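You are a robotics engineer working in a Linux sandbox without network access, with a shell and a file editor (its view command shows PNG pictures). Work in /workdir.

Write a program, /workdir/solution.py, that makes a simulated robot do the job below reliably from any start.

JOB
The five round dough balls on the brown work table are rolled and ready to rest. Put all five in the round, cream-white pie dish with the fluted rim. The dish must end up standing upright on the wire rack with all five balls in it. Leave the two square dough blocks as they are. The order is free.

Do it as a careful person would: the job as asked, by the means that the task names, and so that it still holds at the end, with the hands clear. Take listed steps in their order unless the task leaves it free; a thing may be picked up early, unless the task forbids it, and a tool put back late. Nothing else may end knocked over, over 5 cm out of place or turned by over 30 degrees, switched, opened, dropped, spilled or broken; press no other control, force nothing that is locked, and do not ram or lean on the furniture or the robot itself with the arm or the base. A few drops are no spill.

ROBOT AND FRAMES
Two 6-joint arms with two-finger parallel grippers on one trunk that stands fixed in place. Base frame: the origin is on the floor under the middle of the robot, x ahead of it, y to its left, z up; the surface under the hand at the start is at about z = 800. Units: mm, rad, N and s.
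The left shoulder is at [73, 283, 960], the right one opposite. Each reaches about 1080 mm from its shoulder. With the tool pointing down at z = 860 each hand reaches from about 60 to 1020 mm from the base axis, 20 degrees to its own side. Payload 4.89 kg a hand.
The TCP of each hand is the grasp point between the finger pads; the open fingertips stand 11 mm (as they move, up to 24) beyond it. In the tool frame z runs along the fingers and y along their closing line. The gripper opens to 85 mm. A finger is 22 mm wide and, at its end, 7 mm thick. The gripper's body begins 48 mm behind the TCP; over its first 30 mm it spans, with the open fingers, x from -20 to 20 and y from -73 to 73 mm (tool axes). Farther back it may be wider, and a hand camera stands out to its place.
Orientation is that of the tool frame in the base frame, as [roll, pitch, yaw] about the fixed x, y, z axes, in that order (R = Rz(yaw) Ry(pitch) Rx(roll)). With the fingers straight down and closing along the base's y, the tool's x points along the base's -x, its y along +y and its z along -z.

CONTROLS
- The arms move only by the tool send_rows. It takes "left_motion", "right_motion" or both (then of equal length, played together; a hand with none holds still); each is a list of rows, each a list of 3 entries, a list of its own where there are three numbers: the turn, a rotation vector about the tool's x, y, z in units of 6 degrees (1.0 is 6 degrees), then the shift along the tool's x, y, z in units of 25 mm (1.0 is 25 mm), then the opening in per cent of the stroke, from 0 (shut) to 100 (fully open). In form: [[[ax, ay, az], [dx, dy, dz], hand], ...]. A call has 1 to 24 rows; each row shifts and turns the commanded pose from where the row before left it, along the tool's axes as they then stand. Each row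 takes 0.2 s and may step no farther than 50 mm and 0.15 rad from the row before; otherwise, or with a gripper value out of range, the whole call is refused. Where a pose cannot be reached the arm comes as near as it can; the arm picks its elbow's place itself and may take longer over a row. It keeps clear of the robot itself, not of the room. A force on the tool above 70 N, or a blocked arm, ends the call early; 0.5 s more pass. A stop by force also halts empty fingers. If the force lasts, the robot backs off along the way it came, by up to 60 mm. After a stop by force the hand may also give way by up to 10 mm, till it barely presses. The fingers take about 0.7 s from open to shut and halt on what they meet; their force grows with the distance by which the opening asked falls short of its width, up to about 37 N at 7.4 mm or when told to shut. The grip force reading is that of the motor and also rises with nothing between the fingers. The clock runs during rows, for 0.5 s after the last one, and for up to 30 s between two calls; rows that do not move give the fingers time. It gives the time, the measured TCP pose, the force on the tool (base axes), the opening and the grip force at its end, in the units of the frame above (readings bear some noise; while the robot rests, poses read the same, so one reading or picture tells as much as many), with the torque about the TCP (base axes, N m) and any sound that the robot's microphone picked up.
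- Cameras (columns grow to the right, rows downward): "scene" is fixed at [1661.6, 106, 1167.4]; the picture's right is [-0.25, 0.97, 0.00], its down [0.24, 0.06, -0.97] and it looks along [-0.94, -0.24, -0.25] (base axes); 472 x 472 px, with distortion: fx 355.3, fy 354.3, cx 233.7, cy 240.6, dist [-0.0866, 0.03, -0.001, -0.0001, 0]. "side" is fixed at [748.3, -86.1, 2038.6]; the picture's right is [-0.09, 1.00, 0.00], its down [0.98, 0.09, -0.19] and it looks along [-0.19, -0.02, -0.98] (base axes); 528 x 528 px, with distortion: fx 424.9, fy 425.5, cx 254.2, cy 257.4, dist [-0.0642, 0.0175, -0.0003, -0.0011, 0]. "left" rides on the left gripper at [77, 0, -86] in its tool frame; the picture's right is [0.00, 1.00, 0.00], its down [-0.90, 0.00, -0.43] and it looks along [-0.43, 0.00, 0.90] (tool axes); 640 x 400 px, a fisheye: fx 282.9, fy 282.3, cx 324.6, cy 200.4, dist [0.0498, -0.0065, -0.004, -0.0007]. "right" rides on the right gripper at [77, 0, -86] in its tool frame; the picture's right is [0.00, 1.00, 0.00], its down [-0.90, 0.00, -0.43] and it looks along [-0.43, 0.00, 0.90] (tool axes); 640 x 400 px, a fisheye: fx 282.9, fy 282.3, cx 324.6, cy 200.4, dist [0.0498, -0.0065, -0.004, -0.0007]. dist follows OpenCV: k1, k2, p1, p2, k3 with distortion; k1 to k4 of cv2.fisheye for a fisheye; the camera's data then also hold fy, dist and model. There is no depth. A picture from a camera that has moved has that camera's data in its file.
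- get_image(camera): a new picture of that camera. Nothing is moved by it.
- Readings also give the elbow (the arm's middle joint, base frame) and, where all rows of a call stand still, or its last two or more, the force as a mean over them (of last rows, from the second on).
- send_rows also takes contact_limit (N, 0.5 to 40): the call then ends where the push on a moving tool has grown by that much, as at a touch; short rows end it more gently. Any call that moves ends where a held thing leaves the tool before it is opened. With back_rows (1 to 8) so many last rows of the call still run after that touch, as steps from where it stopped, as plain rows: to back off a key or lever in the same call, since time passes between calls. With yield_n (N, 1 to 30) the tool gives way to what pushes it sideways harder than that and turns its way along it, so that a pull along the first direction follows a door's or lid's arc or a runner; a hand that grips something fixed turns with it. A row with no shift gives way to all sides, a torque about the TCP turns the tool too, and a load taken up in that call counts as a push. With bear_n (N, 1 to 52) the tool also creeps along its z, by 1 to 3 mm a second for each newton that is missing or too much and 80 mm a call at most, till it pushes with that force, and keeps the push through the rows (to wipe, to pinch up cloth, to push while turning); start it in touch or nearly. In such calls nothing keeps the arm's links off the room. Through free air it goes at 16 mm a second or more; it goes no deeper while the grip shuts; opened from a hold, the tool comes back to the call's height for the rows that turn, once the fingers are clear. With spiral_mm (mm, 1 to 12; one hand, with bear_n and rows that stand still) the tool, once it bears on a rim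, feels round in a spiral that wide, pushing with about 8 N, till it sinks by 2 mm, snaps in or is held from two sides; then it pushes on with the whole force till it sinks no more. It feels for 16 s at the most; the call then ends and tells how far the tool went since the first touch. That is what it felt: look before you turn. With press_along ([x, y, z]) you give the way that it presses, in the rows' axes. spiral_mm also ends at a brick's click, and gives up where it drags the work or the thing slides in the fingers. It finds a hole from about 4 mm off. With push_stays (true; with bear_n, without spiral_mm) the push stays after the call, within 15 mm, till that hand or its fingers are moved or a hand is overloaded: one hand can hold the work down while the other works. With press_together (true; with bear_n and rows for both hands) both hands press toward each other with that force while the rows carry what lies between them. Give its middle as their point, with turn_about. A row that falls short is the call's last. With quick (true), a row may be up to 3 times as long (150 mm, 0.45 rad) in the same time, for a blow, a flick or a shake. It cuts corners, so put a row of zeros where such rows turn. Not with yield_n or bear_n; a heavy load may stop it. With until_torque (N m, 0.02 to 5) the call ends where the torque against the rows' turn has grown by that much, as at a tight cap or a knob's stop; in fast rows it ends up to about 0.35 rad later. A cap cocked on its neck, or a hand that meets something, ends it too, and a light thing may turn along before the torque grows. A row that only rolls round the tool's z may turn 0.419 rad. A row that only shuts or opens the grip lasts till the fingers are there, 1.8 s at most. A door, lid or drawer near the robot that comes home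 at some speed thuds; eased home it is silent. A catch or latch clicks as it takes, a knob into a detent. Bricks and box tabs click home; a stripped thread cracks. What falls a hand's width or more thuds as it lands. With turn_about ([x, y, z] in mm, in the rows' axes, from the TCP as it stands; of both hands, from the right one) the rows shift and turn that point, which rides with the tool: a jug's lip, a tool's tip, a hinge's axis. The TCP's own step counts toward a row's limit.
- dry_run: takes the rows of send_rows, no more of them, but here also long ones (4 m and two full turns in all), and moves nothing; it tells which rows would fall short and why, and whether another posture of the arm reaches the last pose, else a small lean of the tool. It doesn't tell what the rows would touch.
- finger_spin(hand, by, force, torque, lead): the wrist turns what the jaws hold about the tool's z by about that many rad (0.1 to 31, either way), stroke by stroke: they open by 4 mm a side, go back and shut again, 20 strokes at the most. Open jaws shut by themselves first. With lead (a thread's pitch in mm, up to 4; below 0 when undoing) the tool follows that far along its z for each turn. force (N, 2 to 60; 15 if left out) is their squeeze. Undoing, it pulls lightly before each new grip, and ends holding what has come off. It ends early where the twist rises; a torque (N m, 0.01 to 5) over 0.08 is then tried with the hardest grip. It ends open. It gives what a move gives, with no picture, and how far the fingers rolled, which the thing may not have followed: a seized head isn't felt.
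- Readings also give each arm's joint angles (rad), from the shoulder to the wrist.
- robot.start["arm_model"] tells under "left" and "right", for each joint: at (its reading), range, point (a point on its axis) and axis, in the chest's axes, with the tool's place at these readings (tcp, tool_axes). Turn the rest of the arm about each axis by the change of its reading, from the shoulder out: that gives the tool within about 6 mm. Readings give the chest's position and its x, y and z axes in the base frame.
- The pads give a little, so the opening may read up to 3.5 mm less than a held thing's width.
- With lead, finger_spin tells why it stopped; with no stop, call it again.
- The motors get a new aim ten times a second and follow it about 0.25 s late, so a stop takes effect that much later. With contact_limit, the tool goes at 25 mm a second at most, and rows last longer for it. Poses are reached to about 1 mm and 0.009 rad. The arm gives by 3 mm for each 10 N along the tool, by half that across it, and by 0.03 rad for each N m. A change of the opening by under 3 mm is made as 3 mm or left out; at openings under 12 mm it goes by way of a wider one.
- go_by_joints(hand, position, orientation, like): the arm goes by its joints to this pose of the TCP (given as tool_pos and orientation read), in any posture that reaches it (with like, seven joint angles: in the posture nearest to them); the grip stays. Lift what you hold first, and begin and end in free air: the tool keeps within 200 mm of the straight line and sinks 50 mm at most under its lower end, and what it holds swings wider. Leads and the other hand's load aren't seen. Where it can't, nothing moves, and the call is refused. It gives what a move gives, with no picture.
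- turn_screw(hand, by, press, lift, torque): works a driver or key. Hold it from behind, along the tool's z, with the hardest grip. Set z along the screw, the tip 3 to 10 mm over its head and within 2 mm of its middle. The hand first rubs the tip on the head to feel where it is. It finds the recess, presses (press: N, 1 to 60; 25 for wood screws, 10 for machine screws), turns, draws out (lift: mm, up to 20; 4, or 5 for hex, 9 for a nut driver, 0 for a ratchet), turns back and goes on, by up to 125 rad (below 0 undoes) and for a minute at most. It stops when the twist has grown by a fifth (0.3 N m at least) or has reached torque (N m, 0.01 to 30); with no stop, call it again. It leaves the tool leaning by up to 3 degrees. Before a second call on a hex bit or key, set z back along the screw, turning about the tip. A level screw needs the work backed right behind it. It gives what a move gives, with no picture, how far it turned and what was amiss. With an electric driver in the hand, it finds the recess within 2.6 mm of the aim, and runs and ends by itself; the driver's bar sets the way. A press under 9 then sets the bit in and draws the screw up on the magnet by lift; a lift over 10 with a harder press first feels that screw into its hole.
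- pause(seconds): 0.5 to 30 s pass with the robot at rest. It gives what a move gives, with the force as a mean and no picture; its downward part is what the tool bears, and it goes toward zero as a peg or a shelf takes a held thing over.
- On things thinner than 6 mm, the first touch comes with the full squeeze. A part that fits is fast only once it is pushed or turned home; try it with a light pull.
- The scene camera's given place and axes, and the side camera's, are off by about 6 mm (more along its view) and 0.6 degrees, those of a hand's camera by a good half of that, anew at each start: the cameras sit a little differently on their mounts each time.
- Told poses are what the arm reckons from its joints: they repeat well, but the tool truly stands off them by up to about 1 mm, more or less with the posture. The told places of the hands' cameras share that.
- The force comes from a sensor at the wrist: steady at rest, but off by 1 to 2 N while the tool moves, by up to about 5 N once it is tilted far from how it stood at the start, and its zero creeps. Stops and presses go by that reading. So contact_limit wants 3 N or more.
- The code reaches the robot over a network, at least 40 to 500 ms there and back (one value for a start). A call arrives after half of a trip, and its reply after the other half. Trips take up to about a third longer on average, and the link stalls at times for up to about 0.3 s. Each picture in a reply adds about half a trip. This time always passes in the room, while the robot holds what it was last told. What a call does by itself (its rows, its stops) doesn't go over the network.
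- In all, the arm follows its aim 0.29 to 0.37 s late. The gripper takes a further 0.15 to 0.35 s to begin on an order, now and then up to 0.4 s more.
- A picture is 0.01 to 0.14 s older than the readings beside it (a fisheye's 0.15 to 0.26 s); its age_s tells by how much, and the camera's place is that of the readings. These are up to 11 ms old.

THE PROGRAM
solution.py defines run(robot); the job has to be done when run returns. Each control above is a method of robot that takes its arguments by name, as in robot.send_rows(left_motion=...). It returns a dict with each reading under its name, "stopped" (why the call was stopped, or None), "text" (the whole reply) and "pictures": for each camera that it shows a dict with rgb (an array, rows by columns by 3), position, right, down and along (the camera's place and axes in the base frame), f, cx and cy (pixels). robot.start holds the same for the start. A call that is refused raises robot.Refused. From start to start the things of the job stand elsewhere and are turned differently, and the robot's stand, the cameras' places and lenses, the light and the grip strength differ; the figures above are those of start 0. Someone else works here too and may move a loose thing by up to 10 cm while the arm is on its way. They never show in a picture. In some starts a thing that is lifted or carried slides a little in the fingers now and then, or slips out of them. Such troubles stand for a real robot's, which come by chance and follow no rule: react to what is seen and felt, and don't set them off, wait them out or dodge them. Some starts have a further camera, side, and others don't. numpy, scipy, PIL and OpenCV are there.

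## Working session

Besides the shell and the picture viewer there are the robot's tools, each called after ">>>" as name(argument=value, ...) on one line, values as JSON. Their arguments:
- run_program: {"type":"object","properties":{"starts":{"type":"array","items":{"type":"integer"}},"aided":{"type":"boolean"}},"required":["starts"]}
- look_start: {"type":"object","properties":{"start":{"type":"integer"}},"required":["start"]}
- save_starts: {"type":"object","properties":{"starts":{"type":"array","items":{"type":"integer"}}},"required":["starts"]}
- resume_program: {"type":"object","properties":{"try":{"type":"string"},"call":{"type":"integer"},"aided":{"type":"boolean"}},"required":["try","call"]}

Start 0 reads:
clock: 0.0
left_tool_pos: [546.6, 329.0, 1112.4]
left_orientation: [3.141, 0.0, 3.141]
left_force: [0.0, 0.0, 0.0]
left_wrist_torque: [0.0, 0.0, 0.0]
left_opening: 85.1
left_grasp_force: 0.1
left_joint angles: [-0.091, -0.035, 0.0, 1.682, 1.649, 1.571, -0.091]
left_elbow: [46.2, 412.1, 1384.9]
right_tool_pos: [540.5, -148.2, 1104.5]
right_orientation: [3.14, 0.0, 3.14]
right_force: [0.0, 0.0, 0.0]
right_wrist_torque: [0.0, 0.0, 0.0]
right_opening: 85.1
right_grasp_force: 0.1
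right_joint angles: [0.269, 0.106, 0.0, 1.557, 1.663, 1.571, 0.271]
right_elbow: [102.0, -401.1, 1383.0]
chest position: [0.2, -0.1, 959.8]
chest axes: [[1.0, -0.0002, 0.0], [0.0002, 1.0, 0.0], [0.0, 0.0, 1.0]]
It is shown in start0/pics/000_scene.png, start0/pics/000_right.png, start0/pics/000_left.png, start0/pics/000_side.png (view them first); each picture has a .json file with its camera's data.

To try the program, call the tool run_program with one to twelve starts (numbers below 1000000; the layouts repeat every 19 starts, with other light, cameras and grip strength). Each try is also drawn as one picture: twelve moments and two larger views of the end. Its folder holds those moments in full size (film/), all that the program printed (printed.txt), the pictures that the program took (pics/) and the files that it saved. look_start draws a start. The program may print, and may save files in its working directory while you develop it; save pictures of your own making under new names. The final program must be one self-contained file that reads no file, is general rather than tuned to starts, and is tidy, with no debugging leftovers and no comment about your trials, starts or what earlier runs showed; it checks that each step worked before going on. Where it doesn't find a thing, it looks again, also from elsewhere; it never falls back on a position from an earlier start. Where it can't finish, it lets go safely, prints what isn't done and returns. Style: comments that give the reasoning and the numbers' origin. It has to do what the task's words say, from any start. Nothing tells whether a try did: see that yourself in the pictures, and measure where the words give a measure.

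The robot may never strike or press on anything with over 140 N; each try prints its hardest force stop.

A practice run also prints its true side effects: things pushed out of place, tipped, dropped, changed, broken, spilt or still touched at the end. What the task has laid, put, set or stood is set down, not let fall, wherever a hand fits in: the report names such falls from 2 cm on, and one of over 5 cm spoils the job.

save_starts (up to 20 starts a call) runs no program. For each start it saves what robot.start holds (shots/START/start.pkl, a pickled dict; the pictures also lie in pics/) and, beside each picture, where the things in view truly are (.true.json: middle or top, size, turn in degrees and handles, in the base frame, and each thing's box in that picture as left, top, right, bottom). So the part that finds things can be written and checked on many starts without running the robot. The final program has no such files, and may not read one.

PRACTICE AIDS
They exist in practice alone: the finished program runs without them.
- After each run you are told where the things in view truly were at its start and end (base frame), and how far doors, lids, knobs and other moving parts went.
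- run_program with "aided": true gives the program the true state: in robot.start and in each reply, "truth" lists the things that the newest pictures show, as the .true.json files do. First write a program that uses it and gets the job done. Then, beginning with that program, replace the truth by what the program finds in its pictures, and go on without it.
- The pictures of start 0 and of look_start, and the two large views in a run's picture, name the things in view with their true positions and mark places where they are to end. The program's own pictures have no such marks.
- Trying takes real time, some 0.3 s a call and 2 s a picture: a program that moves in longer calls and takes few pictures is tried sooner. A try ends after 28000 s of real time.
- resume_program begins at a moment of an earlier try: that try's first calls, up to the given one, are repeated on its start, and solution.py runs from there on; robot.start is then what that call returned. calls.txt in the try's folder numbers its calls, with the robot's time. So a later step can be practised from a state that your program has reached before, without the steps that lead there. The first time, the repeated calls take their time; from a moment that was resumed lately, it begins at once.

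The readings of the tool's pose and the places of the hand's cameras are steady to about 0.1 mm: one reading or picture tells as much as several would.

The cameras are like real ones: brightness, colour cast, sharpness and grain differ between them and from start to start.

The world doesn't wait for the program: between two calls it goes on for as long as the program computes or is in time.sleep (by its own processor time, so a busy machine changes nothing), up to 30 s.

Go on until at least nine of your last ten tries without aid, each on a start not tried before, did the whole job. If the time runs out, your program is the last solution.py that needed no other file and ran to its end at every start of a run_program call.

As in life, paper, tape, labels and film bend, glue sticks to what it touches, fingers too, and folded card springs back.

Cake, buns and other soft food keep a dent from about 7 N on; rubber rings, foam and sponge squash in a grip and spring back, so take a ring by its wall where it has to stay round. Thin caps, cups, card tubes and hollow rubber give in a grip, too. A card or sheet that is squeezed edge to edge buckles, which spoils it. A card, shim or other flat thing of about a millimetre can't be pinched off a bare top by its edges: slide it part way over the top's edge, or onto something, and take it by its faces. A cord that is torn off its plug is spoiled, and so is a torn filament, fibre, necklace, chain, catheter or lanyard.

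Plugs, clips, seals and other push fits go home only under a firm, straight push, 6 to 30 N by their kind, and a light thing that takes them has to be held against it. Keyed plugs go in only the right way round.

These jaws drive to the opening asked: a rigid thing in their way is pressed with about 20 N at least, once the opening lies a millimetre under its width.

```bash
cd /workdir; ls -laR . | head -50; for f in start0/pics/*.json; do echo $f; cat $f; echo; done; nproc; free -g; python3 -c "import sys, numpy, scipy, cv2, PIL; print(sys.version, numpy.__version__, scipy.__version__, cv2.__version__, PIL.__version__)"; pip list 2>/dev/null
```

```text
.:
total 16
drwxr-xr-x  4 agent agent 4096 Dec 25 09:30 .
drwxr-xr-x 22 root  root  4096 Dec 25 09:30 ..
drwxr-xr-x  2 agent agent 4096 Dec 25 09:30 pics
drwxr-xr-x  3 agent agent 4096 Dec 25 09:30 start0

./pics:
total 8
drwxr-xr-x 2 agent agent 4096 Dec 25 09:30 .
drwxr-xr-x 4 agent agent 4096 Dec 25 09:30 ..

./start0:
total 12
drwxr-xr-x 3 agent agent 4096 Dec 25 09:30 .
drwxr-xr-x 4 agent agent 4096 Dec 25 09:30 ..
drwxr-xr-x 2 agent agent 4096 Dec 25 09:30 pics

./start0/pics:
total 1400
drwxr-xr-x 2 agent agent   4096 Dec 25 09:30 .
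drwxr-xr-x 3 agent agent   4096 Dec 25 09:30 ..
-rw-r--r-- 1 agent agent    262 Jan  1  1970 000_left.json
-rw-r--r-- 1 agent agent 378528 Jan  1  1970 000_left.png
-rw-r--r-- 1 agent agent    267 Jan  1  1970 000_right.json
-rw-r--r-- 1 agent agent 336018 Jan  1  1970 000_right.png
-rw-r--r-- 1 agent agent    271 Jan  1  1970 000_scene.json
-rw-r--r-- 1 agent agent 301885 Jan  1  1970 000_scene.png
-rw-r--r-- 1 agent agent    274 Jan  1  1970 000_side.json
-rw-r--r-- 1 agent agent 383466 Jan  1  1970 000_side.png
start0/pics/000_left.json
{"position": [470.3, 329.3, 1198.4], "right": [0.0001, 1.0, -0.0], "down": [0.9028, -0.0, 0.43], "along": [0.43, -0.0001, -0.9028], "f": 282.9, "cx": 324.6, "cy": 200.4, "fy": 282.3, "dist": [0.0498, -0.0065, -0.004, -0.0007], "model": "fisheye", "age_s": 0.231}
start0/pics/000_right.json
{"position": [463.4, -148.5, 1191.3], "right": [0.0013, 1.0, 0.002], "down": [0.903, -0.002, 0.4297], "along": [0.4297, 0.0012, -0.903], "f": 282.9, "cx": 324.6, "cy": 200.4, "fy": 282.3, "dist": [0.0498, -0.0065, -0.004, -0.0007], "model": "fisheye", "age_s": 0.225}
start0/pics/000_scene.json
{"position": [1661.6, 106.0, 1167.4], "right": [-0.2488, 0.9685, 0.0], "down": [0.2415, 0.062, -0.9684], "along": [-0.938, -0.241, -0.2493], "f": 355.3, "cx": 233.7, "cy": 240.6, "fy": 354.3, "dist": [-0.0866, 0.03, -0.001, -0.0001, 0], "model": "radial", "age_s": 0.088}
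start0/pics/000_side.json
{"position": [748.3, -86.1, 2038.6], "right": [-0.0905, 0.9959, 0.0], "down": [0.9782, 0.0889, -0.1878], "along": [-0.187, -0.017, -0.9822], "f": 424.9, "cx": 254.2, "cy": 257.4, "fy": 425.5, "dist": [-0.0642, 0.0175, -0.0003, -0.0011, 0], "model": "radial", "age_s": 0.115}
2
               total        used        free      shared  buff/cache   available
Mem:               3           0           3           0           0           3
Swap:              0           0           0
3.13.15 (main, Aug  5 2026, 12:25:43) [GCC 15.3.0] 2.3.5 1.16.1 4.12.0 12.3.0
```

View /workdir/start0/pics/000_scene.png

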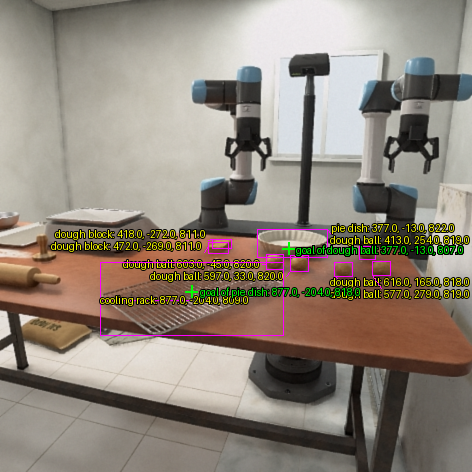

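View /workdir/start0/pics/000_side.png

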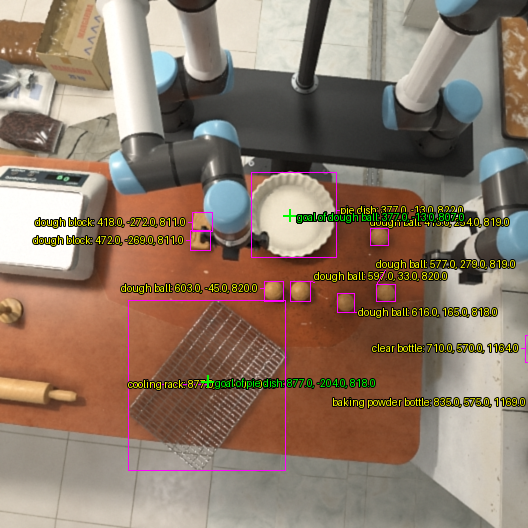

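View /workdir/start0/pics/000_left.png

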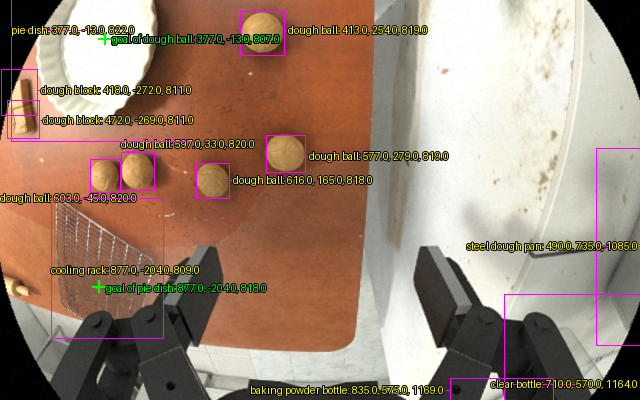

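View /workdir/start0/pics/000_right.png

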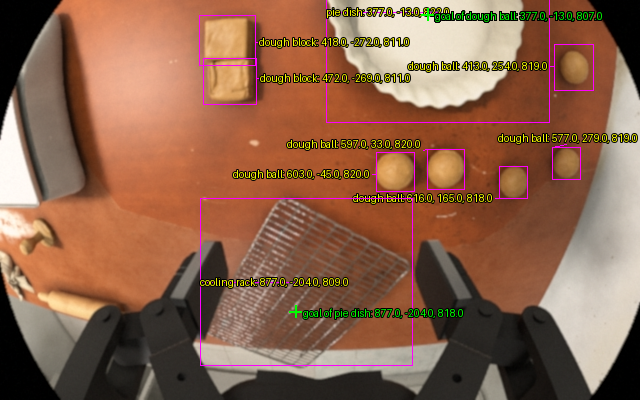

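>>> save_starts(starts=[0,1,2,3,4,5,6,7,8,9,10,11,12,13,14,15,16,17,18])

```text
shots/0: start.pkl, pics/000_scene.true.json, pics/000_right.true.json, pics/000_left.true.json, pics/000_side.true.json
shots/1: start.pkl, pics/000_scene.true.json, pics/000_right.true.json, pics/000_left.true.json, pics/000_side.true.json
shots/2: start.pkl, pics/000_scene.true.json, pics/000_right.true.json, pics/000_left.true.json, pics/000_side.true.json
shots/3: start.pkl, pics/000_scene.true.json, pics/000_right.true.json, pics/000_left.true.json, pics/000_side.true.json
shots/4: start.pkl, pics/000_scene.true.json, pics/000_right.true.json, pics/000_left.true.json, pics/000_side.true.json
shots/5: start.pkl, pics/000_scene.true.json, pics/000_right.true.json, pics/000_left.true.json, pics/000_side.true.json
shots/6: start.pkl, pics/000_scene.true.json, pics/000_right.true.json, pics/000_left.true.json, pics/000_side.true.json
shots/7: start.pkl, pics/000_scene.true.json, pics/000_right.true.json, pics/000_left.true.json, pics/000_side.true.json
shots/8: start.pkl, pics/000_scene.true.json, pics/000_right.true.json, pics/000_left.true.json, pics/000_side.true.json
shots/9: start.pkl, pics/000_scene.true.json, pics/000_right.true.json, pics/000_left.true.json, pics/000_side.true.json
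shots/10: start.pkl, pics/000_scene.true.json, pics/000_right.true.json, pics/000_left.true.json, pics/000_side.true.json
shots/11: start.pkl, pics/000_scene.true.json, pics/000_right.true.json, pics/000_left.true.json, pics/000_side.true.json
shots/12: start.pkl, pics/000_scene.true.json, pics/000_right.true.json, pics/000_left.true.json, pics/000_side.true.json
shots/13: start.pkl, pics/000_scene.true.json, pics/000_right.true.json, pics/000_left.true.json, pics/000_side.true.json
shots/14: start.pkl, pics/000_scene.true.json, pics/000_right.true.json, pics/000_left.true.json, pics/000_side.true.json
shots/15: start.pkl, pics/000_scene.true.json, pics/000_right.true.json, pics/000_left.true.json, pics/000_side.true.json
shots/16: start.pkl, pics/000_scene.true.json, pics/000_right.true.json, pics/000_left.true.json, pics/000_side.true.json
shots/17: start.pkl, pics/000_scene.true.json, pics/000_right.true.json, pics/000_left.true.json, pics/000_side.true.json
shots/18: start.pkl, pics/000_scene.true.json, pics/000_right.true.json, pics/000_left.true.json, pics/000_side.true.json
```

```bash
cd /workdir; ls -R shots/0; cat shots/0/pics/000_side.true.json; echo; cat shots/0/pics/000_scene.true.json; python3 -c "
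import pickle
d=pickle.load(open('shots/0/start.pkl','rb'))
for k,v in d.items():
    if k=='pictures':
        for c,p in v.items(): print(c,{a:(b if a!='rgb' else b.shape) for a,b in p.items()})
    else: print(k,repr(v))
"
```

```text
shots/0:
pics
start.pkl

shots/0/pics:
000_left.json
000_left.png
000_left.true.json
000_right.json
000_right.png
000_right.true.json
000_scene.json
000_scene.png
000_scene.true.json
000_side.json
000_side.png
000_side.true.json
{"time_s": 0.0, "things": [{"name": "dough ball", "centre": [603.0, -45.0, 820.0], "corners": [[624.0, -29.0, 815.0], [591.0, -20.0, 820.0], [578.0, -56.0, 820.0], [614.0, -70.0, 820.0]], "top_z": 840.0, "box": [264, 281, 283, 301]}, {"name": "pie dish", "top": [377.0, -13.0, 807.0], "size": [158.0, 158.0], "yaw": -72.0}, {"name": "dough ball", "centre": [597.0, 33.0, 820.0], "corners": [[625.0, 29.0, 816.0], [600.0, 60.0, 816.0], [568.0, 30.0, 821.0], [599.0, 5.0, 821.0]], "top_z": 841.0, "box": [290, 281, 310, 301]}, {"name": "dough ball", "centre": [616.0, 165.0, 818.0], "corners": [[642.0, 163.0, 815.0], [629.0, 187.0, 818.0], [591.0, 167.0, 814.0], [614.0, 140.0, 814.0]], "top_z": 837.0, "box": [337, 293, 354, 312]}, {"name": "dough ball", "centre": [577.0, 279.0, 819.0], "corners": [[593.0, 258.0, 814.0], [589.0, 302.0, 815.0], [555.0, 290.0, 815.0], [557.0, 261.0, 815.0]], "top_z": 838.0, "box": [376, 284, 395, 301]}, {"name": "dough ball", "centre": [413.0, 254.0, 819.0], "corners": [[436.0, 243.0, 814.0], [425.0, 278.0, 814.0], [389.0, 261.0, 819.0], [406.0, 229.0, 819.0]], "top_z": 838.0, "box": [370, 228, 388, 245]}, {"name": "pie dish", "centre": [377.0, -13.0, 822.0], "size": [252.0, 254.0, 45.0], "yaw": -72.0, "tilt": 0, "foot_top_z": [800.0, 845.0], "box": [251, 172, 336, 257]}, {"name": "rack", "top":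 [877.0, -204.0, 818.0], "size": [380.0, 240.0], "yaw": 148.0}, {"name": "clear bottle", "centre": [710.0, 570.0, 1164.0], "size": [66.0, 66.0, 208.0], "yaw": -90.0, "tilt": 0, "foot_top_z": [1060.0, 1268.0], "box": [525, 335, 535, 362]}, {"name": "dough block", "centre": [472.0, -269.0, 811.0], "corners": [[498.0, -247.0, 806.0], [448.0, -241.0, 802.0], [447.0, -294.0, 806.0], [495.0, -297.0, 806.0]], "top_z": 823.0, "box": [190, 230, 210, 250]}, {"name": "dough block", "centre": [418.0, -272.0, 811.0], "corners": [[445.0, -244.0, 802.0], [394.0, -240.0, 803.0], [391.0, -298.0, 803.0], [442.0, -302.0, 802.0]], "top_z": 822.0, "box": [192, 212, 212, 231]}, {"name": "baking powder bottle", "centre": [835.0, 575.0, 1169.0], "size": [66.0, 66.0, 218.0], "yaw": 0.0, "tilt": 0, "foot_top_z": [1060.0, 1278.0], "box": [528, 394, 534, 416]}, {"name": "steel dough pan", "centre": [490.0, 735.0, 1085.0], "size": [260.0, 320.0, 50.0], "yaw": -88.0, "tilt": 0, "foot_top_z": [1060.0, 1110.0]}, {"name": "cooling rack", "centre": [877.0, -204.0, 809.0], "size": [400.0, 260.0, 18.0], "yaw": 148.0, "tilt": 0, "foot_top_z": [800.0, 818.0], "box": [128, 300, 285, 470]}]}
{"time_s": 0.0, "things": [{"name": "dough ball", "centre": [603.0, -45.0, 820.0], "corners": [[624.0, -29.0, 815.0], [591.0, -20.0, 820.0], [578.0, -56.0, 820.0], [614.0, -70.0, 820.0]], "top_z": 840.0, "box": [266, 254, 283, 269]}, {"name": "pie dish", "top": [377.0, -13.0, 807.0], "size": [158.0, 158.0], "yaw": -72.0}, {"name": "dough ball", "centre": [597.0, 33.0, 820.0], "corners": [[625.0, 29.0, 816.0], [600.0, 60.0, 816.0], [568.0, 30.0, 821.0], [599.0, 5.0, 821.0]], "top_z": 841.0, "box": [290, 255, 308, 271]}, {"name": "dough ball", "centre": [616.0, 165.0, 818.0], "corners": [[642.0, 163.0, 815.0], [629.0, 187.0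, 818.0], [591.0, 167.0, 814.0], [614.0, 140.0, 814.0]], "top_z": 837.0, "box": [334, 262, 352, 276]}, {"name": "dough ball", "centre": [577.0, 279.0, 819.0], "corners": [[593.0, 258.0, 814.0], [589.0, 302.0, 815.0], [555.0, 290.0, 815.0], [557.0, 261.0, 815.0]], "top_z": 838.0, "box": [372, 261, 390, 275]}, {"name": "dough ball", "centre": [413.0, 254.0, 819.0], "corners": [[436.0, 243.0, 814.0], [425.0, 278.0, 814.0], [389.0, 261.0, 819.0], [406.0, 229.0, 819.0]], "top_z": 838.0, "box": [359, 246, 375, 259]}, {"name": "pie dish", "centre": [377.0, -13.0, 822.0], "size": [252.0, 254.0, 45.0], "yaw": -72.0, "tilt": 0, "foot_top_z": [800.0, 845.0], "box": [257, 229, 327, 257]}, {"name": "rack", "top": [877.0, -204.0, 818.0], "size": [380.0, 240.0], "yaw": 148.0}, {"name": "clear bottle", "centre": [710.0, 570.0, 1164.0], "size": [66.0, 66.0, 208.0], "yaw": -90.0, "tilt": 0, "foot_top_z": [1060.0, 1268.0]}, {"name": "dough block", "centre": [472.0, -269.0, 811.0], "corners": [[498.0, -247.0, 806.0], [448.0, -241.0, 802.0], [447.0, -294.0, 806.0], [495.0, -297.0, 806.0]], "top_z": 823.0, "box": [208, 242, 228, 253]}, {"name": "dough block", "centre": [418.0, -272.0, 811.0], "corners": [[445.0, -244.0, 802.0], [394.0, -240.0, 803.0], [391.0, -298.0, 803.0], [442.0, -302.0, 802.0]], "top_z": 822.0, "box": [212, 239, 231, 248]}, {"name": "baking powder bottle", "centre": [835.0, 575.0, 1169.0], "size": [66.0, 66.0, 218.0], "yaw": 0.0, "tilt": 0, "foot_top_z": [1060.0, 1278.0]}, {"name": "steel dough pan", "centre": [490.0, 735.0, 1085.0], "size": [260.0, 320.0, 50.0], "yaw": -88.0, "tilt": 0, "foot_top_z": [1060.0, 1110.0]}, {"name": "cooling rack", "centre": [877.0, -204.0, 809.0], "size": [400.0, 260.0, 18.0], "yaw": 148.0, "tilt": 0, "foot_top_z": [800.0, 818.0], "box": [100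, 262, 283, 335]}]}stopped None
text 'clock: 0.0\nleft_tool_pos: [546.6, 329.0, 1112.4]\nleft_orientation: [3.141, 0.0, 3.141]\nleft_force: [0.0, 0.0, 0.0]\nleft_wrist_torque: [0.0, 0.0, 0.0]\nleft_opening: 85.1\nleft_grasp_force: 0.1\nleft_joint angles: [-0.091, -0.035, 0.0, 1.682, 1.649, 1.571, -0.091]\nleft_elbow: [46.2, 412.1, 1384.9]\nright_tool_pos: [540.5, -148.2, 1104.5]\nright_orientation: [3.14, 0.0, 3.14]\nright_force: [0.0, 0.0, 0.0]\nright_wrist_torque: [0.0, 0.0, 0.0]\nright_opening: 85.1\nright_grasp_force: 0.1\nright_joint angles: [0.269, 0.106, 0.0, 1.557, 1.663, 1.571, 0.271]\nright_elbow: [102.0, -401.1, 1383.0]\nchest position: [0.2, -0.1, 959.8]\nchest axes: [[1.0, -0.0002, 0.0], [0.0002, 1.0, 0.0], [0.0, 0.0, 1.0]]'
clock 0.0
left_tool_pos [546.6, 329.0, 1112.4]
left_orientation [3.141, 0.0, 3.141]
left_force [0.0, 0.0, 0.0]
left_wrist_torque [0.0, 0.0, 0.0]
left_opening 85.1
left_grasp_force 0.1
left_joint angles [-0.091, -0.035, 0.0, 1.682, 1.649, 1.571, -0.091]
left_elbow [46.2, 412.1, 1384.9]
right_tool_pos [540.5, -148.2, 1104.5]
right_orientation [3.14, 0.0, 3.14]
right_force [0.0, 0.0, 0.0]
right_wrist_torque [0.0, 0.0, 0.0]
right_opening 85.1
right_grasp_force 0.1
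right_joint angles [0.269, 0.106, 0.0, 1.557, 1.663, 1.571, 0.271]
right_elbow [102.0, -401.1, 1383.0]
chest position [0.2, -0.1, 959.8]
chest axes [[1.0, -0.0002, 0.0], [0.0002, 1.0, 0.0], [0.0, 0.0, 1.0]]
scene {'position': array([1661.6,  106. , 1167.4]), 'right': array([-0.2488,  0.9685,  0.    ]), 'down': array([ 0.2415,  0.062 , -0.9684]), 'along': array([-0.938 , -0.241 , -0.2493]), 'f': 355.3, 'cx': 233.7, 'cy': 240.6, 'fy': 354.3, 'dist': array([-0.0866,  0.03  , -0.001 , -0.0001,  0.    ]), 'model': 'radial', 'age_s': 0.088, 'rgb': (472, 472, 3)}
right {'position': array([ 463.4, -148.5, 1191.3]), 'right': array([0.0013, 1.    , 0.002 ]), 'down': array([ 0.903 , -0.002 ,  0.4297]), 'along': array([ 0.4297,  0.0012, -0.903 ]), 'f': 282.9, 'cx': 324.6, 'cy': 200.4, 'fy': 282.3, 'dist': array([ 0.0498, -0.0065, -0.004 , -0.0007]), 'model': 'fisheye', 'age_s': 0.225, 'rgb': (400, 640, 3)}
left {'position': array([ 470.3,  329.3, 1198.4]), 'right': array([ 1.e-04,  1.e+00, -0.e+00]), 'down': array([ 0.9028, -0.    ,  0.43  ]), 'along': array([ 4.300e-01, -1.000e-04, -9.028e-01]), 'f': 282.9, 'cx': 324.6, 'cy': 200.4, 'fy': 282.3, 'dist': array([ 0.0498, -0.0065, -0.004 , -0.0007]), 'model': 'fisheye', 'age_s': 0.231, 'rgb': (400, 640, 3)}
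side {'position': array([ 748.3,  -86.1, 2038.6]), 'right': array([-0.0905,  0.9959,  0.    ]), 'down': array([ 0.9782,  0.0889, -0.1878]), 'along': array([-0.187 , -0.017 , -0.9822]), 'f': 424.9, 'cx': 254.2, 'cy': 257.4, 'fy': 425.5, 'dist': array([-0.0642,  0.0175, -0.0003, -0.0011,  0.    ]), 'model': 'radial', 'age_s': 0.115, 'rgb': (528, 528, 3)}
arm_model {'left': {'at': [-0.09006, -0.03438, 0.0, 1.68285, 1.64881, 1.56992, -0.09006], 'range': [[-2.96706, 2.96706], [-1.65806, 1.95477], [0.0, 0.0], [0.03491, 2.86234], [-1.15192, 4.76475], [-2.96706, 2.96706], [-3.05433, 3.05433]], 'point': [[60.0, 420.0, 0.0], [72.4, 282.6, 0.0], [72.4, 282.6, 0.0], [46.0, 411.7, 424.7], [435.3, 446.9, 394.4], [446.7, 320.4, 394.4], [546.4, 329.3, 294.4]], 'axis': [[0.0, 0.0, -1.0], [-0.09, 0.9959, 0.0], [0.0, 0.0, 0.0], [-0.09, 0.9959, 0.0], [0.09, -0.9959, 0.0], [0.9959, 0.09, 0.0006], [-0.0006, 0.0008, 1.0]], 'slides': [False, False, False, False, False, False, False], 'tcp': [546.5, 329.2, 152.4], 'tool_axes': [[-1.0, -0.0001, -0.0006], [-0.0001, 1.0, -0.0008], [0.0006, -0.0008, -1.0]]}, 'right': {'at': [0.26948, 0.10664, 0.0, 1.55631, 1.66347, 1.56992, 0.2707], 'range': [[-2.96706, 2.96706], [-1.65806, 1.95477], [0.0, 0.0], [0.03491, 2.86234], [-1.15192, 4.76475], [-2.96706, 2.96706], [-3.05433, 3.05433]], 'point': [[60.0, -420.0, 0.0], [23.3, -287.0, 0.0], [23.3, -287.0, 0.0], [101.7, -401.2, 422.6], [478.0, -297.3, 386.5], [444.2, -174.9, 386.5], [540.6, -148.2, 286.6]], 'axis': [[0.0, 0.0, 1.0], [-0.2662, 0.9639, 0.0], [0.0, 0.0, 0.0], [-0.2662, 0.9639, 0.0], [0.2662, -0.9639, 0.0], [-0.9639, -0.2662, -0.0005], [0.0002, 0.001, -1.0]], 'slides': [False, False, False, False, False, False, False], 'tcp': [540.6, -148.0, 144.5], 'tool_axes': [[-1.0, 0.0013, -0.0002], [0.0013, 1.0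, 0.001], [0.0002, 0.001, -1.0]]}}
```

```bash
cd /workdir; cat > summ.py <<'E'
import json,glob,pickle,sys
import numpy as np
from PIL import Image
def truth(s):
    T={}
    for f in glob.glob(f'shots/{s}/pics/*.true.json'):
        for t in json.load(open(f))['things']:
            k=(t['name'],tuple(t.get('centre',t.get('top'))))
            T[k]=t
    return list(T.values())
if __name__=='__main__':
  for s in map(int,sys.argv[1:]):
    d=pickle.load(open(f'shots/{s}/start.pkl','rb'))
    print('==',s,d['left_tool_pos'],d['right_tool_pos'],d['chest position'],{c:(p['rgb'].shape[:2],np.round(p['position']).tolist()) for c,p in d['pictures'].items() if c in('scene','side')})
    for t in sorted(truth(s),key=lambda t:t['name']):
        if 'centre' in t:
            if t['name']=='dough ball':
                c=np.array(t['corners']);r=np.linalg.norm(c[:,:2]-t['centre'][:2],axis=1).mean()
                print('  ',t['name'],t['centre'],'r',round(r,1),t['top_z'])
            else: print('  ',t['name'],t['centre'],t.get('size'),t.get('yaw'))
E
python3 summ.py $(seq 0 18)
```

```text
== 0 [546.6, 329.0, 1112.4] [540.5, -148.2, 1104.5] [0.2, -0.1, 959.8] {'scene': ((472, 472), [1662.0, 106.0, 1167.0]), 'side': ((528, 528), [748.0, -86.0, 2039.0])}
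   baking powder bottle [835.0, 575.0, 1169.0] [66.0, 66.0, 218.0] 0.0
   clear bottle [710.0, 570.0, 1164.0] [66.0, 66.0, 208.0] -90.0
   cooling rack [877.0, -204.0, 809.0] [400.0, 260.0, 18.0] 148.0
   dough ball [603.0, -45.0, 820.0] r 27.2 840.0
   dough ball [597.0, 33.0, 820.0] r 28.2 841.0
   dough ball [616.0, 165.0, 818.0] r 25.4 837.0
   dough ball [577.0, 279.0, 819.0] r 26.0 838.0
   dough ball [413.0, 254.0, 819.0] r 25.8 838.0
   dough block [472.0, -269.0, 811.0] None None
   dough block [418.0, -272.0, 811.0] None None
   pie dish [377.0, -13.0, 822.0] [252.0, 254.0, 45.0] -72.0
   steel dough pan [490.0, 735.0, 1085.0] [260.0, 320.0, 50.0] -88.0
== 1 [621.8, 301.2, 1051.0] [604.0, -199.5, 1105.0] [0.0, -0.1, 959.8] {'scene': ((472, 472), [1268.0, -760.0, 1317.0]), 'side': ((528, 528), [933.0, -121.0, 2308.0])}
   baking powder bottle [885.0, 575.0, 1169.0] [66.0, 66.0, 218.0] 0.0
   clear bottle [760.0, 570.0, 1164.0] [66.0, 66.0, 208.0] -90.0
   cooling rack [834.0, -277.0, 809.0] [400.0, 260.0, 18.0] -174.0
   dough ball [653.0, -45.0, 820.0] r 27.2 840.0
   dough ball [647.0, 33.0, 820.0] r 28.2 841.0
   dough ball [666.0, 165.0, 818.0] r 25.4 837.0
   dough ball [627.0, 279.0, 819.0] r 26.0 838.0
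   dough ball [463.0, 254.0, 819.0] r 25.8 838.0
   dough block [522.0, -269.0, 811.0] None None
   dough block [468.0, -272.0, 811.0] None None
   glossy yellow dough [609.0, 735.0, 1088.0] None None
   lid [760.0, 570.0, 1263.0] [46.0, 46.0, 16.0] -90.0
   pie dish [423.0, -62.0, 822.0] [252.0, 254.0, 45.0] -104.0
   steel dough pan [540.0, 735.0, 1085.0] [260.0, 320.0, 50.0] -88.0
== 2 [563.0, 370.4, 1025.0] [594.7, -179.3, 1022.3] [-0.0, -0.1, 960.1] {'scene': ((472, 472), [1012.0, -1002.0, 1200.0]), 'side': ((528, 528), [607.0, 37.0, 2035.0])}
   baking powder bottle [885.0, 625.0, 1169.0] [66.0, 66.0, 218.0] 0.0
   clear bottle [760.0, 620.0, 1164.0] [66.0, 66.0, 208.0] -90.0
   cooling rack [822.0, -286.0, 809.0] [400.0, 260.0, 18.0] -162.0
   dough ball [653.0, 5.0, 820.0] r 27.2 840.0
   dough ball [647.0, 83.0, 820.0] r 28.2 841.0
   dough ball [666.0, 215.0, 818.0] r 25.4 837.0
   dough ball [627.0, 329.0, 819.0] r 26.0 838.0
   dough ball [463.0, 304.0, 819.0] r 25.8 838.0
   dough block [522.0, -219.0, 811.0] None None
   dough block [468.0, -222.0, 811.0] None None
   glossy yellow dough [609.0, 785.0, 1088.0] None None
   lid [760.0, 620.0, 1263.0] [46.0, 46.0, 16.0] -90.0
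   pie dish [420.0, 23.0, 822.0] [252.0, 254.0, 45.0] 88.0
   steel dough pan [540.0, 785.0, 1085.0] [260.0, 320.0, 50.0] -88.0
== 3 [577.6, 313.2, 1067.8] [536.2, -163.7, 1058.2] [-0.1, -0.1, 960.1] {'scene': ((472, 472), [1430.0, 393.0, 1315.0]), 'side': ((528, 528), [477.0, 44.0, 2009.0])}
   baking powder bottle [835.0, 575.0, 1169.0] [66.0, 66.0, 218.0] 0.0
   clear bottle [710.0, 570.0, 1164.0] [66.0, 66.0, 208.0] -90.0
   cooling rack [767.0, -282.0, 809.0] [400.0, 260.0, 18.0] -27.0
   dough ball [603.0, -45.0, 820.0] r 27.2 840.0
   dough ball [597.0, 33.0, 820.0] r 28.2 841.0
   dough ball [616.0, 165.0, 818.0] r 25.4 837.0
   dough ball [577.0, 279.0, 819.0] r 26.0 838.0
   dough ball [413.0, 254.0, 819.0] r 25.8 838.0
   dough block [472.0, -269.0, 811.0] None None
   dough block [418.0, -272.0, 811.0] None None
   glossy yellow dough [559.0, 735.0, 1088.0] None None
   lid [710.0, 570.0, 1263.0] [46.0, 46.0, 16.0] -90.0
   pie dish [385.0, -19.0, 822.0] [252.0, 254.0, 45.0] -178.0
   steel dough pan [490.0, 735.0, 1085.0] [260.0, 320.0, 50.0] -88.0
== 4 [547.7, 280.6, 1079.7] [663.9, -310.2, 1098.5] [-0.0, 0.0, 960.0] {'scene': ((472, 472), [1503.0, -664.0, 1258.0]), 'side': ((528, 528), [710.0, -201.0, 2035.0])}
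   clear bottle [810.0, 570.0, 1164.0] [66.0, 66.0, 208.0] -90.0
   cooling rack [870.0, -443.0, 809.0] [400.0, 260.0, 18.0] 90.0
   dough ball [703.0, -45.0, 820.0] r 27.2 840.0
   dough ball [697.0, 33.0, 820.0] r 28.2 841.0
   dough ball [716.0, 165.0, 818.0] r 25.4 837.0
   dough ball [677.0, 279.0, 819.0] r 26.0 838.0
   dough ball [513.0, 254.0, 819.0] r 25.8 838.0
   dough block [572.0, -269.0, 811.0] None None
   dough block [518.0, -272.0, 811.0] None None
   lid [810.0, 570.0, 1263.0] [46.0, 46.0, 16.0] -90.0
   pie dish [454.0, -83.0, 822.0] [252.0, 254.0, 45.0] -170.0
== 5 [555.0, 296.2, 1071.1] [632.5, -183.8, 1063.9] [-0.0, 0.1, 960.0] {'scene': ((472, 472), [1657.0, 64.0, 1246.0]), 'side': ((528, 528), [877.0, -256.0, 2010.0])}
   baking powder bottle [835.0, 575.0, 1169.0] [66.0, 66.0, 218.0] 0.0
   clear bottle [710.0, 570.0, 1164.0] [66.0, 66.0, 208.0] -90.0
   cooling rack [879.0, -266.0, 809.0] [400.0, 260.0, 18.0] -141.0
   dough ball [603.0, -45.0, 820.0] r 27.2 840.0
   dough ball [597.0, 33.0, 820.0] r 28.2 841.0
   dough ball [616.0, 165.0, 818.0] r 25.4 837.0
   dough ball [577.0, 279.0, 819.0] r 26.0 838.0
   dough ball [413.0, 254.0, 819.0] r 25.8 838.0
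   dough block [472.0, -269.0, 811.0] None None
   dough block [418.0, -272.0, 811.0] None None
   glossy yellow dough [559.0, 735.0, 1088.0] None None
   lid [710.0, 570.0, 1263.0] [46.0, 46.0, 16.0] -90.0
   pie dish [395.0, -60.0, 822.0] [252.0, 254.0, 45.0] -171.0
   steel dough pan [490.0, 735.0, 1085.0] [260.0, 320.0, 50.0] -88.0
== 6 [543.6, 271.3, 1079.5] [643.8, -238.9, 1048.7] [0.1, -0.2, 959.9] {'scene': ((472, 472), [1673.0, -395.0, 1174.0]), 'side': ((528, 528), [869.0, 109.0, 1996.0])}
   baking powder bottle [885.0, 525.0, 1169.0] [66.0, 66.0, 218.0] 0.0
   clear bottle [760.0, 520.0, 1164.0] [66.0, 66.0, 208.0] -90.0
   cooling rack [904.0, -389.0, 809.0] [400.0, 260.0, 18.0] -8.0
   dough ball [653.0, -95.0, 820.0] r 27.2 840.0
   dough ball [647.0, -17.0, 820.0] r 28.2 841.0
   dough ball [666.0, 115.0, 818.0] r 25.4 837.0
   dough ball [627.0, 229.0, 819.0] r 26.0 838.0
   dough ball [463.0, 204.0, 819.0] r 25.8 838.0
   dough block [522.0, -319.0, 811.0] None None
   dough block [468.0, -322.0, 811.0] None None
   glossy yellow dough [609.0, 685.0, 1088.0] None None
   pie dish [449.0, -64.0, 822.0] [252.0, 254.0, 45.0] -82.0
   steel dough pan [540.0, 685.0, 1085.0] [260.0, 320.0, 50.0] -88.0
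== 7 [585.0, 334.2, 1062.0] [548.9, -115.4, 1028.6] [-0.1, -0.1, 960.1] {'scene': ((472, 472), [1562.0, -545.0, 1186.0]), 'side': ((528, 528), [741.0, -124.0, 2026.0])}
   baking powder bottle [885.0, 625.0, 1169.0] [66.0, 66.0, 218.0] 0.0
   clear bottle [760.0, 620.0, 1164.0] [66.0, 66.0, 208.0] -90.0
   cooling rack [898.0, -228.0, 809.0] [400.0, 260.0, 18.0] 22.0
   dough ball [653.0, 5.0, 820.0] r 27.2 840.0
   dough ball [647.0, 83.0, 820.0] r 28.2 841.0
   dough ball [666.0, 215.0, 818.0] r 25.4 837.0
   dough ball [627.0, 329.0, 819.0] r 26.0 838.0
   dough ball [463.0, 304.0, 819.0] r 25.8 838.0
   dough block [522.0, -219.0, 811.0] None None
   dough block [468.0, -222.0, 811.0] None None
   pie dish [441.0, 20.0, 822.0] [252.0, 254.0, 45.0] -94.0
== 8 [515.6, 219.9, 1074.5] [703.4, -306.1, 1035.4] [-0.0, -0.0, 960.1] {'scene': ((472, 472), [1682.0, -23.0, 1119.0]), 'side': ((528, 528), [992.0, 119.0, 1938.0])}
   clear bottle [760.0, 570.0, 1164.0] [66.0, 66.0, 208.0] -90.0
   cooling rack [898.0, -279.0, 809.0] [400.0, 260.0, 18.0] 170.0
   dough ball [653.0, -45.0, 820.0] r 27.2 840.0
   dough ball [647.0, 33.0, 820.0] r 28.2 841.0
   dough ball [666.0, 165.0, 818.0] r 25.4 837.0
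   dough ball [627.0, 279.0, 819.0] r 26.0 838.0
   dough ball [463.0, 254.0, 819.0] r 25.8 838.0
   dough block [522.0, -269.0, 811.0] None None
   dough block [468.0, -272.0, 811.0] None None
   pie dish [450.0, -84.0, 822.0] [252.0, 254.0, 45.0] -90.0
== 9 [651.1, 393.0, 1069.7] [670.3, -290.2, 1052.5] [-0.0, -0.2, 960.0] {'scene': ((472, 472), [1702.0, -192.0, 1192.0]), 'side': ((528, 528), [948.0, 14.0, 2040.0])}
   baking powder bottle [835.0, 575.0, 1169.0] [66.0, 66.0, 218.0] 0.0
   blue bottle [950.0, 580.0, 1174.0] [72.0, 72.0, 228.0] -90.0
   clear bottle [710.0, 570.0, 1164.0] [66.0, 66.0, 208.0] -90.0
   cooling rack [856.0, -328.0, 809.0] [400.0, 260.0, 18.0] 150.0
   dough ball [603.0, -45.0, 820.0] r 27.2 840.0
   dough ball [597.0, 33.0, 820.0] r 28.2 841.0
   dough ball [616.0, 165.0, 818.0] r 25.4 837.0
   dough ball [577.0, 279.0, 819.0] r 26.0 838.0
   dough ball [413.0, 254.0, 819.0] r 25.8 838.0
   dough block [472.0, -269.0, 811.0] None None
   dough block [418.0, -272.0, 811.0] None None
   glossy yellow dough [559.0, 735.0, 1088.0] None None
   lid [710.0, 570.0, 1263.0] [46.0, 46.0, 16.0] -90.0
   pie dish [386.0, -14.0, 822.0] [252.0, 254.0, 45.0] 81.0
== 10 [613.3, 313.0, 1057.0] [591.6, -150.7, 1021.7] [0.1, -0.0, 960.0] {'scene': ((472, 472), [1663.0, 7.0, 1330.0]), 'side': ((528, 528), [956.0, 49.0, 1996.0])}
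   baking powder bottle [885.0, 575.0, 1169.0] [66.0, 66.0, 218.0] 0.0
   clear bottle [760.0, 570.0, 1164.0] [66.0, 66.0, 208.0] -90.0
   cooling rack [947.0, -277.0, 809.0] [400.0, 260.0, 18.0] 3.0
   dough ball [653.0, -45.0, 820.0] r 27.2 840.0
   dough ball [647.0, 33.0, 820.0] r 28.2 841.0
   dough ball [666.0, 165.0, 818.0] r 25.4 837.0
   dough ball [627.0, 279.0, 819.0] r 26.0 838.0
   dough ball [463.0, 254.0, 819.0] r 25.8 838.0
   dough block [522.0, -269.0, 811.0] None None
   dough block [468.0, -272.0, 811.0] None None
   pie dish [417.0, -71.0, 822.0] [252.0, 254.0, 45.0] 108.0
== 11 [621.8, 320.8, 1047.0] [528.3, -185.6, 1058.8] [-0.0, -0.1, 960.1] {'scene': ((472, 472), [1891.0, 314.0, 1436.0]), 'side': ((528, 528), [749.0, 31.0, 2038.0])}
   blue bottle [950.0, 580.0, 1174.0] [72.0, 72.0, 228.0] -90.0
   clear bottle [710.0, 570.0, 1164.0] [66.0, 66.0, 208.0] -90.0
   cooling rack [856.0, -282.0, 809.0] [400.0, 260.0, 18.0] 122.0
   dough ball [603.0, -45.0, 820.0] r 27.2 840.0
   dough ball [597.0, 33.0, 820.0] r 28.2 841.0
   dough ball [616.0, 165.0, 818.0] r 25.4 837.0
   dough ball [577.0, 279.0, 819.0] r 26.0 838.0
   dough ball [413.0, 254.0, 819.0] r 25.8 838.0
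   dough block [472.0, -269.0, 811.0] None None
   dough block [418.0, -272.0, 811.0] None None
   glossy yellow dough [559.0, 735.0, 1088.0] None None
   pie dish [387.0, -54.0, 822.0] [252.0, 254.0, 45.0] -34.0
   steel dough pan [490.0, 735.0, 1085.0] [260.0, 320.0, 50.0] -88.0
== 12 [515.2, 300.8, 1048.3] [529.6, -184.3, 1125.9] [-0.1, -0.1, 959.8] {'scene': ((472, 472), [1426.0, -677.0, 1349.0]), 'side': ((528, 528), [924.0, 47.0, 1979.0])}
   clear bottle [760.0, 570.0, 1164.0] [66.0, 66.0, 208.0] -90.0
   dough ball [653.0, -45.0, 820.0] r 27.2 840.0
   dough ball [647.0, 33.0, 820.0] r 28.2 841.0
   dough ball [666.0, 165.0, 818.0] r 25.4 837.0
   dough ball [627.0, 279.0, 819.0] r 26.0 838.0
   dough ball [463.0, 254.0, 819.0] r 25.8 838.0
   dough block [522.0, -269.0, 811.0] None None
   dough block [468.0, -272.0, 811.0] None None
   glossy yellow dough [608.0, 735.0, 1088.0] None None
   lid [760.0, 570.0, 1263.0] [46.0, 46.0, 16.0] -90.0
   pale folded dough [464.0, 735.0, 1089.0] None None
   pie dish [474.0, -55.0, 822.0] [252.0, 254.0, 45.0] 5.0
   steel dough pan [540.0, 735.0, 1085.0] [260.0, 320.0, 50.0] -88.0
== 13 [517.3, 214.6, 1128.4] [531.2, -179.7, 1123.4] [0.1, 0.0, 960.2] {'scene': ((472, 472), [1111.0, -1398.0, 1350.0]), 'side': ((528, 528), [1017.0, 44.0, 1960.0])}
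   clear bottle [760.0, 570.0, 1164.0] [66.0, 66.0, 208.0] -90.0
   dough ball [653.0, -45.0, 820.0] r 27.2 840.0
   dough ball [647.0, 33.0, 820.0] r 28.2 841.0
   dough ball [666.0, 165.0, 818.0] r 25.4 837.0
   dough ball [627.0, 279.0, 819.0] r 26.0 838.0
   dough ball [463.0, 254.0, 819.0] r 25.8 838.0
   dough block [522.0, -269.0, 811.0] None None
   dough block [468.0, -272.0, 811.0] None None
   pie dish [412.0, -104.0, 822.0] [252.0, 254.0, 45.0] -88.0
== 14 [625.2, 375.0, 1021.3] [522.4, -202.9, 1113.2] [0.2, -0.0, 959.9] {'scene': ((472, 472), [1565.0, -471.0, 1129.0]), 'side': ((528, 528), [475.0, -140.0, 2037.0])}
   baking powder bottle [835.0, 575.0, 1169.0] [66.0, 66.0, 218.0] 0.0
   blue bottle [950.0, 580.0, 1174.0] [72.0, 72.0, 228.0] -90.0
   clear bottle [710.0, 570.0, 1164.0] [66.0, 66.0, 208.0] -90.0
   dough ball [603.0, -45.0, 820.0] r 27.2 840.0
   dough ball [597.0, 33.0, 820.0] r 28.2 841.0
   dough ball [616.0, 165.0, 818.0] r 25.4 837.0
   dough ball [577.0, 279.0, 819.0] r 26.0 838.0
   dough ball [413.0, 254.0, 819.0] r 25.8 838.0
   dough block [472.0, -269.0, 811.0] None None
   dough block [418.0, -272.0, 811.0] None None
   glossy yellow dough [559.0, 735.0, 1088.0] None None
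   lid [710.0, 570.0, 1263.0] [46.0, 46.0, 16.0] -90.0
   pie dish [420.0, -82.0, 822.0] [252.0, 254.0, 45.0] 87.0
   steel dough pan [490.0, 735.0, 1085.0] [260.0, 320.0, 50.0] -88.0
== 15 [595.7, 193.6, 1051.5] [518.6, -212.8, 1130.0] [0.0, 0.2, 960.0] {'scene': ((472, 472), [1473.0, -549.0, 1189.0]), 'side': ((528, 528), [696.0, -241.0, 1978.0])}
   clear bottle [760.0, 520.0, 1164.0] [66.0, 66.0, 208.0] -90.0
   cooling rack [768.0, -380.0, 809.0] [400.0, 260.0, 18.0] 6.0
   dough ball [653.0, -95.0, 820.0] r 27.2 840.0
   dough ball [647.0, -17.0, 820.0] r 28.2 841.0
   dough ball [666.0, 115.0, 818.0] r 25.4 837.0
   dough ball [627.0, 229.0, 819.0] r 26.0 838.0
   dough ball [463.0, 204.0, 819.0] r 25.8 838.0
   dough block [522.0, -319.0, 811.0] None None
   dough block [468.0, -322.0, 811.0] None None
   lid [760.0, 520.0, 1263.0] [46.0, 46.0, 16.0] -90.0
   pie dish [412.0, -60.0, 822.0] [252.0, 254.0, 45.0] -90.0
== 16 [642.3, 277.4, 1022.0] [521.8, -204.6, 1072.9] [-0.0, -0.0, 959.9] {'scene': ((472, 472), [1484.0, 41.0, 1150.0]), 'side': ((528, 528), [263.0, 60.0, 1936.0])}
   baking powder bottle [835.0, 525.0, 1169.0] [66.0, 66.0, 218.0] 0.0
   blue bottle [950.0, 530.0, 1174.0] [72.0, 72.0, 228.0] -90.0
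   clear bottle [710.0, 520.0, 1164.0] [66.0, 66.0, 208.0] -90.0
   cooling rack [714.0, -291.0, 809.0] [400.0, 260.0, 18.0] -177.0
   dough ball [603.0, -95.0, 820.0] r 27.2 840.0
   dough ball [597.0, -17.0, 820.0] r 28.2 841.0
   dough ball [616.0, 115.0, 818.0] r 25.4 837.0
   dough ball [577.0, 229.0, 819.0] r 26.0 838.0
   dough ball [413.0, 204.0, 819.0] r 25.8 838.0
   dough block [472.0, -319.0, 811.0] None None
   dough block [418.0, -322.0, 811.0] None None
   pie dish [350.0, -140.0, 822.0] [252.0, 254.0, 45.0] -172.0
   steel dough pan [490.0, 685.0, 1085.0] [260.0, 320.0, 50.0] -88.0
== 17 [604.9, 464.7, 1072.7] [554.4, -77.6, 1060.0] [-0.1, -0.0, 960.1] {'scene': ((472, 472), [1536.0, -449.0, 1196.0]), 'side': ((528, 528), [941.0, 258.0, 1970.0])}
   baking powder bottle [885.0, 625.0, 1169.0] [66.0, 66.0, 218.0] 0.0
   clear bottle [760.0, 620.0, 1164.0] [66.0, 66.0, 208.0] -90.0
   dough ball [653.0, 5.0, 820.0] r 27.2 840.0
   dough ball [647.0, 83.0, 820.0] r 28.2 841.0
   dough ball [666.0, 215.0, 818.0] r 25.4 837.0
   dough ball [627.0, 329.0, 819.0] r 26.0 838.0
   dough ball [463.0, 304.0, 819.0] r 25.8 838.0
   dough block [522.0, -219.0, 811.0] None None
   dough block [468.0, -222.0, 811.0] None None
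   glossy yellow dough [609.0, 785.0, 1088.0] None None
   lid [760.0, 620.0, 1263.0] [46.0, 46.0, 16.0] -90.0
   pale folded dough [464.0, 785.0, 1089.0] None None
   pie dish [442.0, -15.0, 822.0] [252.0, 254.0, 45.0] -70.0
   steel dough pan [540.0, 785.0, 1085.0] [260.0, 320.0, 50.0] -88.0
== 18 [507.2, 239.0, 1045.6] [646.4, -228.2, 1075.9] [0.0, 0.1, 960.1] {'scene': ((472, 472), [1236.0, -917.0, 1171.0]), 'side': ((528, 528), [851.0, -86.0, 1989.0])}
   clear bottle [760.0, 570.0, 1164.0] [66.0, 66.0, 208.0] -90.0
   cooling rack [846.0, -323.0, 809.0] [400.0, 260.0, 18.0] 168.0
   dough ball [653.0, -45.0, 820.0] r 27.2 840.0
   dough ball [647.0, 33.0, 820.0] r 28.2 841.0
   dough ball [666.0, 165.0, 818.0] r 25.4 837.0
   dough ball [627.0, 279.0, 819.0] r 26.0 838.0
   dough ball [463.0, 254.0, 819.0] r 25.8 838.0
   dough block [522.0, -269.0, 811.0] None None
   dough block [468.0, -272.0, 811.0] None None
   pie dish [438.0, -64.0, 822.0] [252.0, 254.0, 45.0] 168.0
```

```bash
cd /workdir; mkdir -p v; cat > mont.py <<'E'
import pickle,sys,numpy as np,cv2
def mont(starts,cam,out,cols,size):
    ims=[]
    for s in starts:
        d=pickle.load(open(f'shots/{s}/start.pkl','rb'))
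        p=d['pictures'].get(cam)
        im=cv2.resize(p['rgb'],size,interpolation=cv2.INTER_AREA) if p else np.zeros((size[1],size[0],3),np.uint8)
        im=im.copy();cv2.putText(im,str(s),(5,25),0,0.8,(255,255,0),2)
        ims.append(im)
    while len(ims)%cols: ims.append(np.zeros_like(ims[0]))
    M=np.vstack([np.hstack(ims[i:i+cols]) for i in range(0,len(ims),cols)])
    cv2.imwrite(out,M[:,:,::-1])
mont(range(19),'side','v/side.png',5,(400,400))
mont(range(19),'scene','v/scene.png',5,(400,400))
E
python3 mont.py
```

```text
(no output)
```

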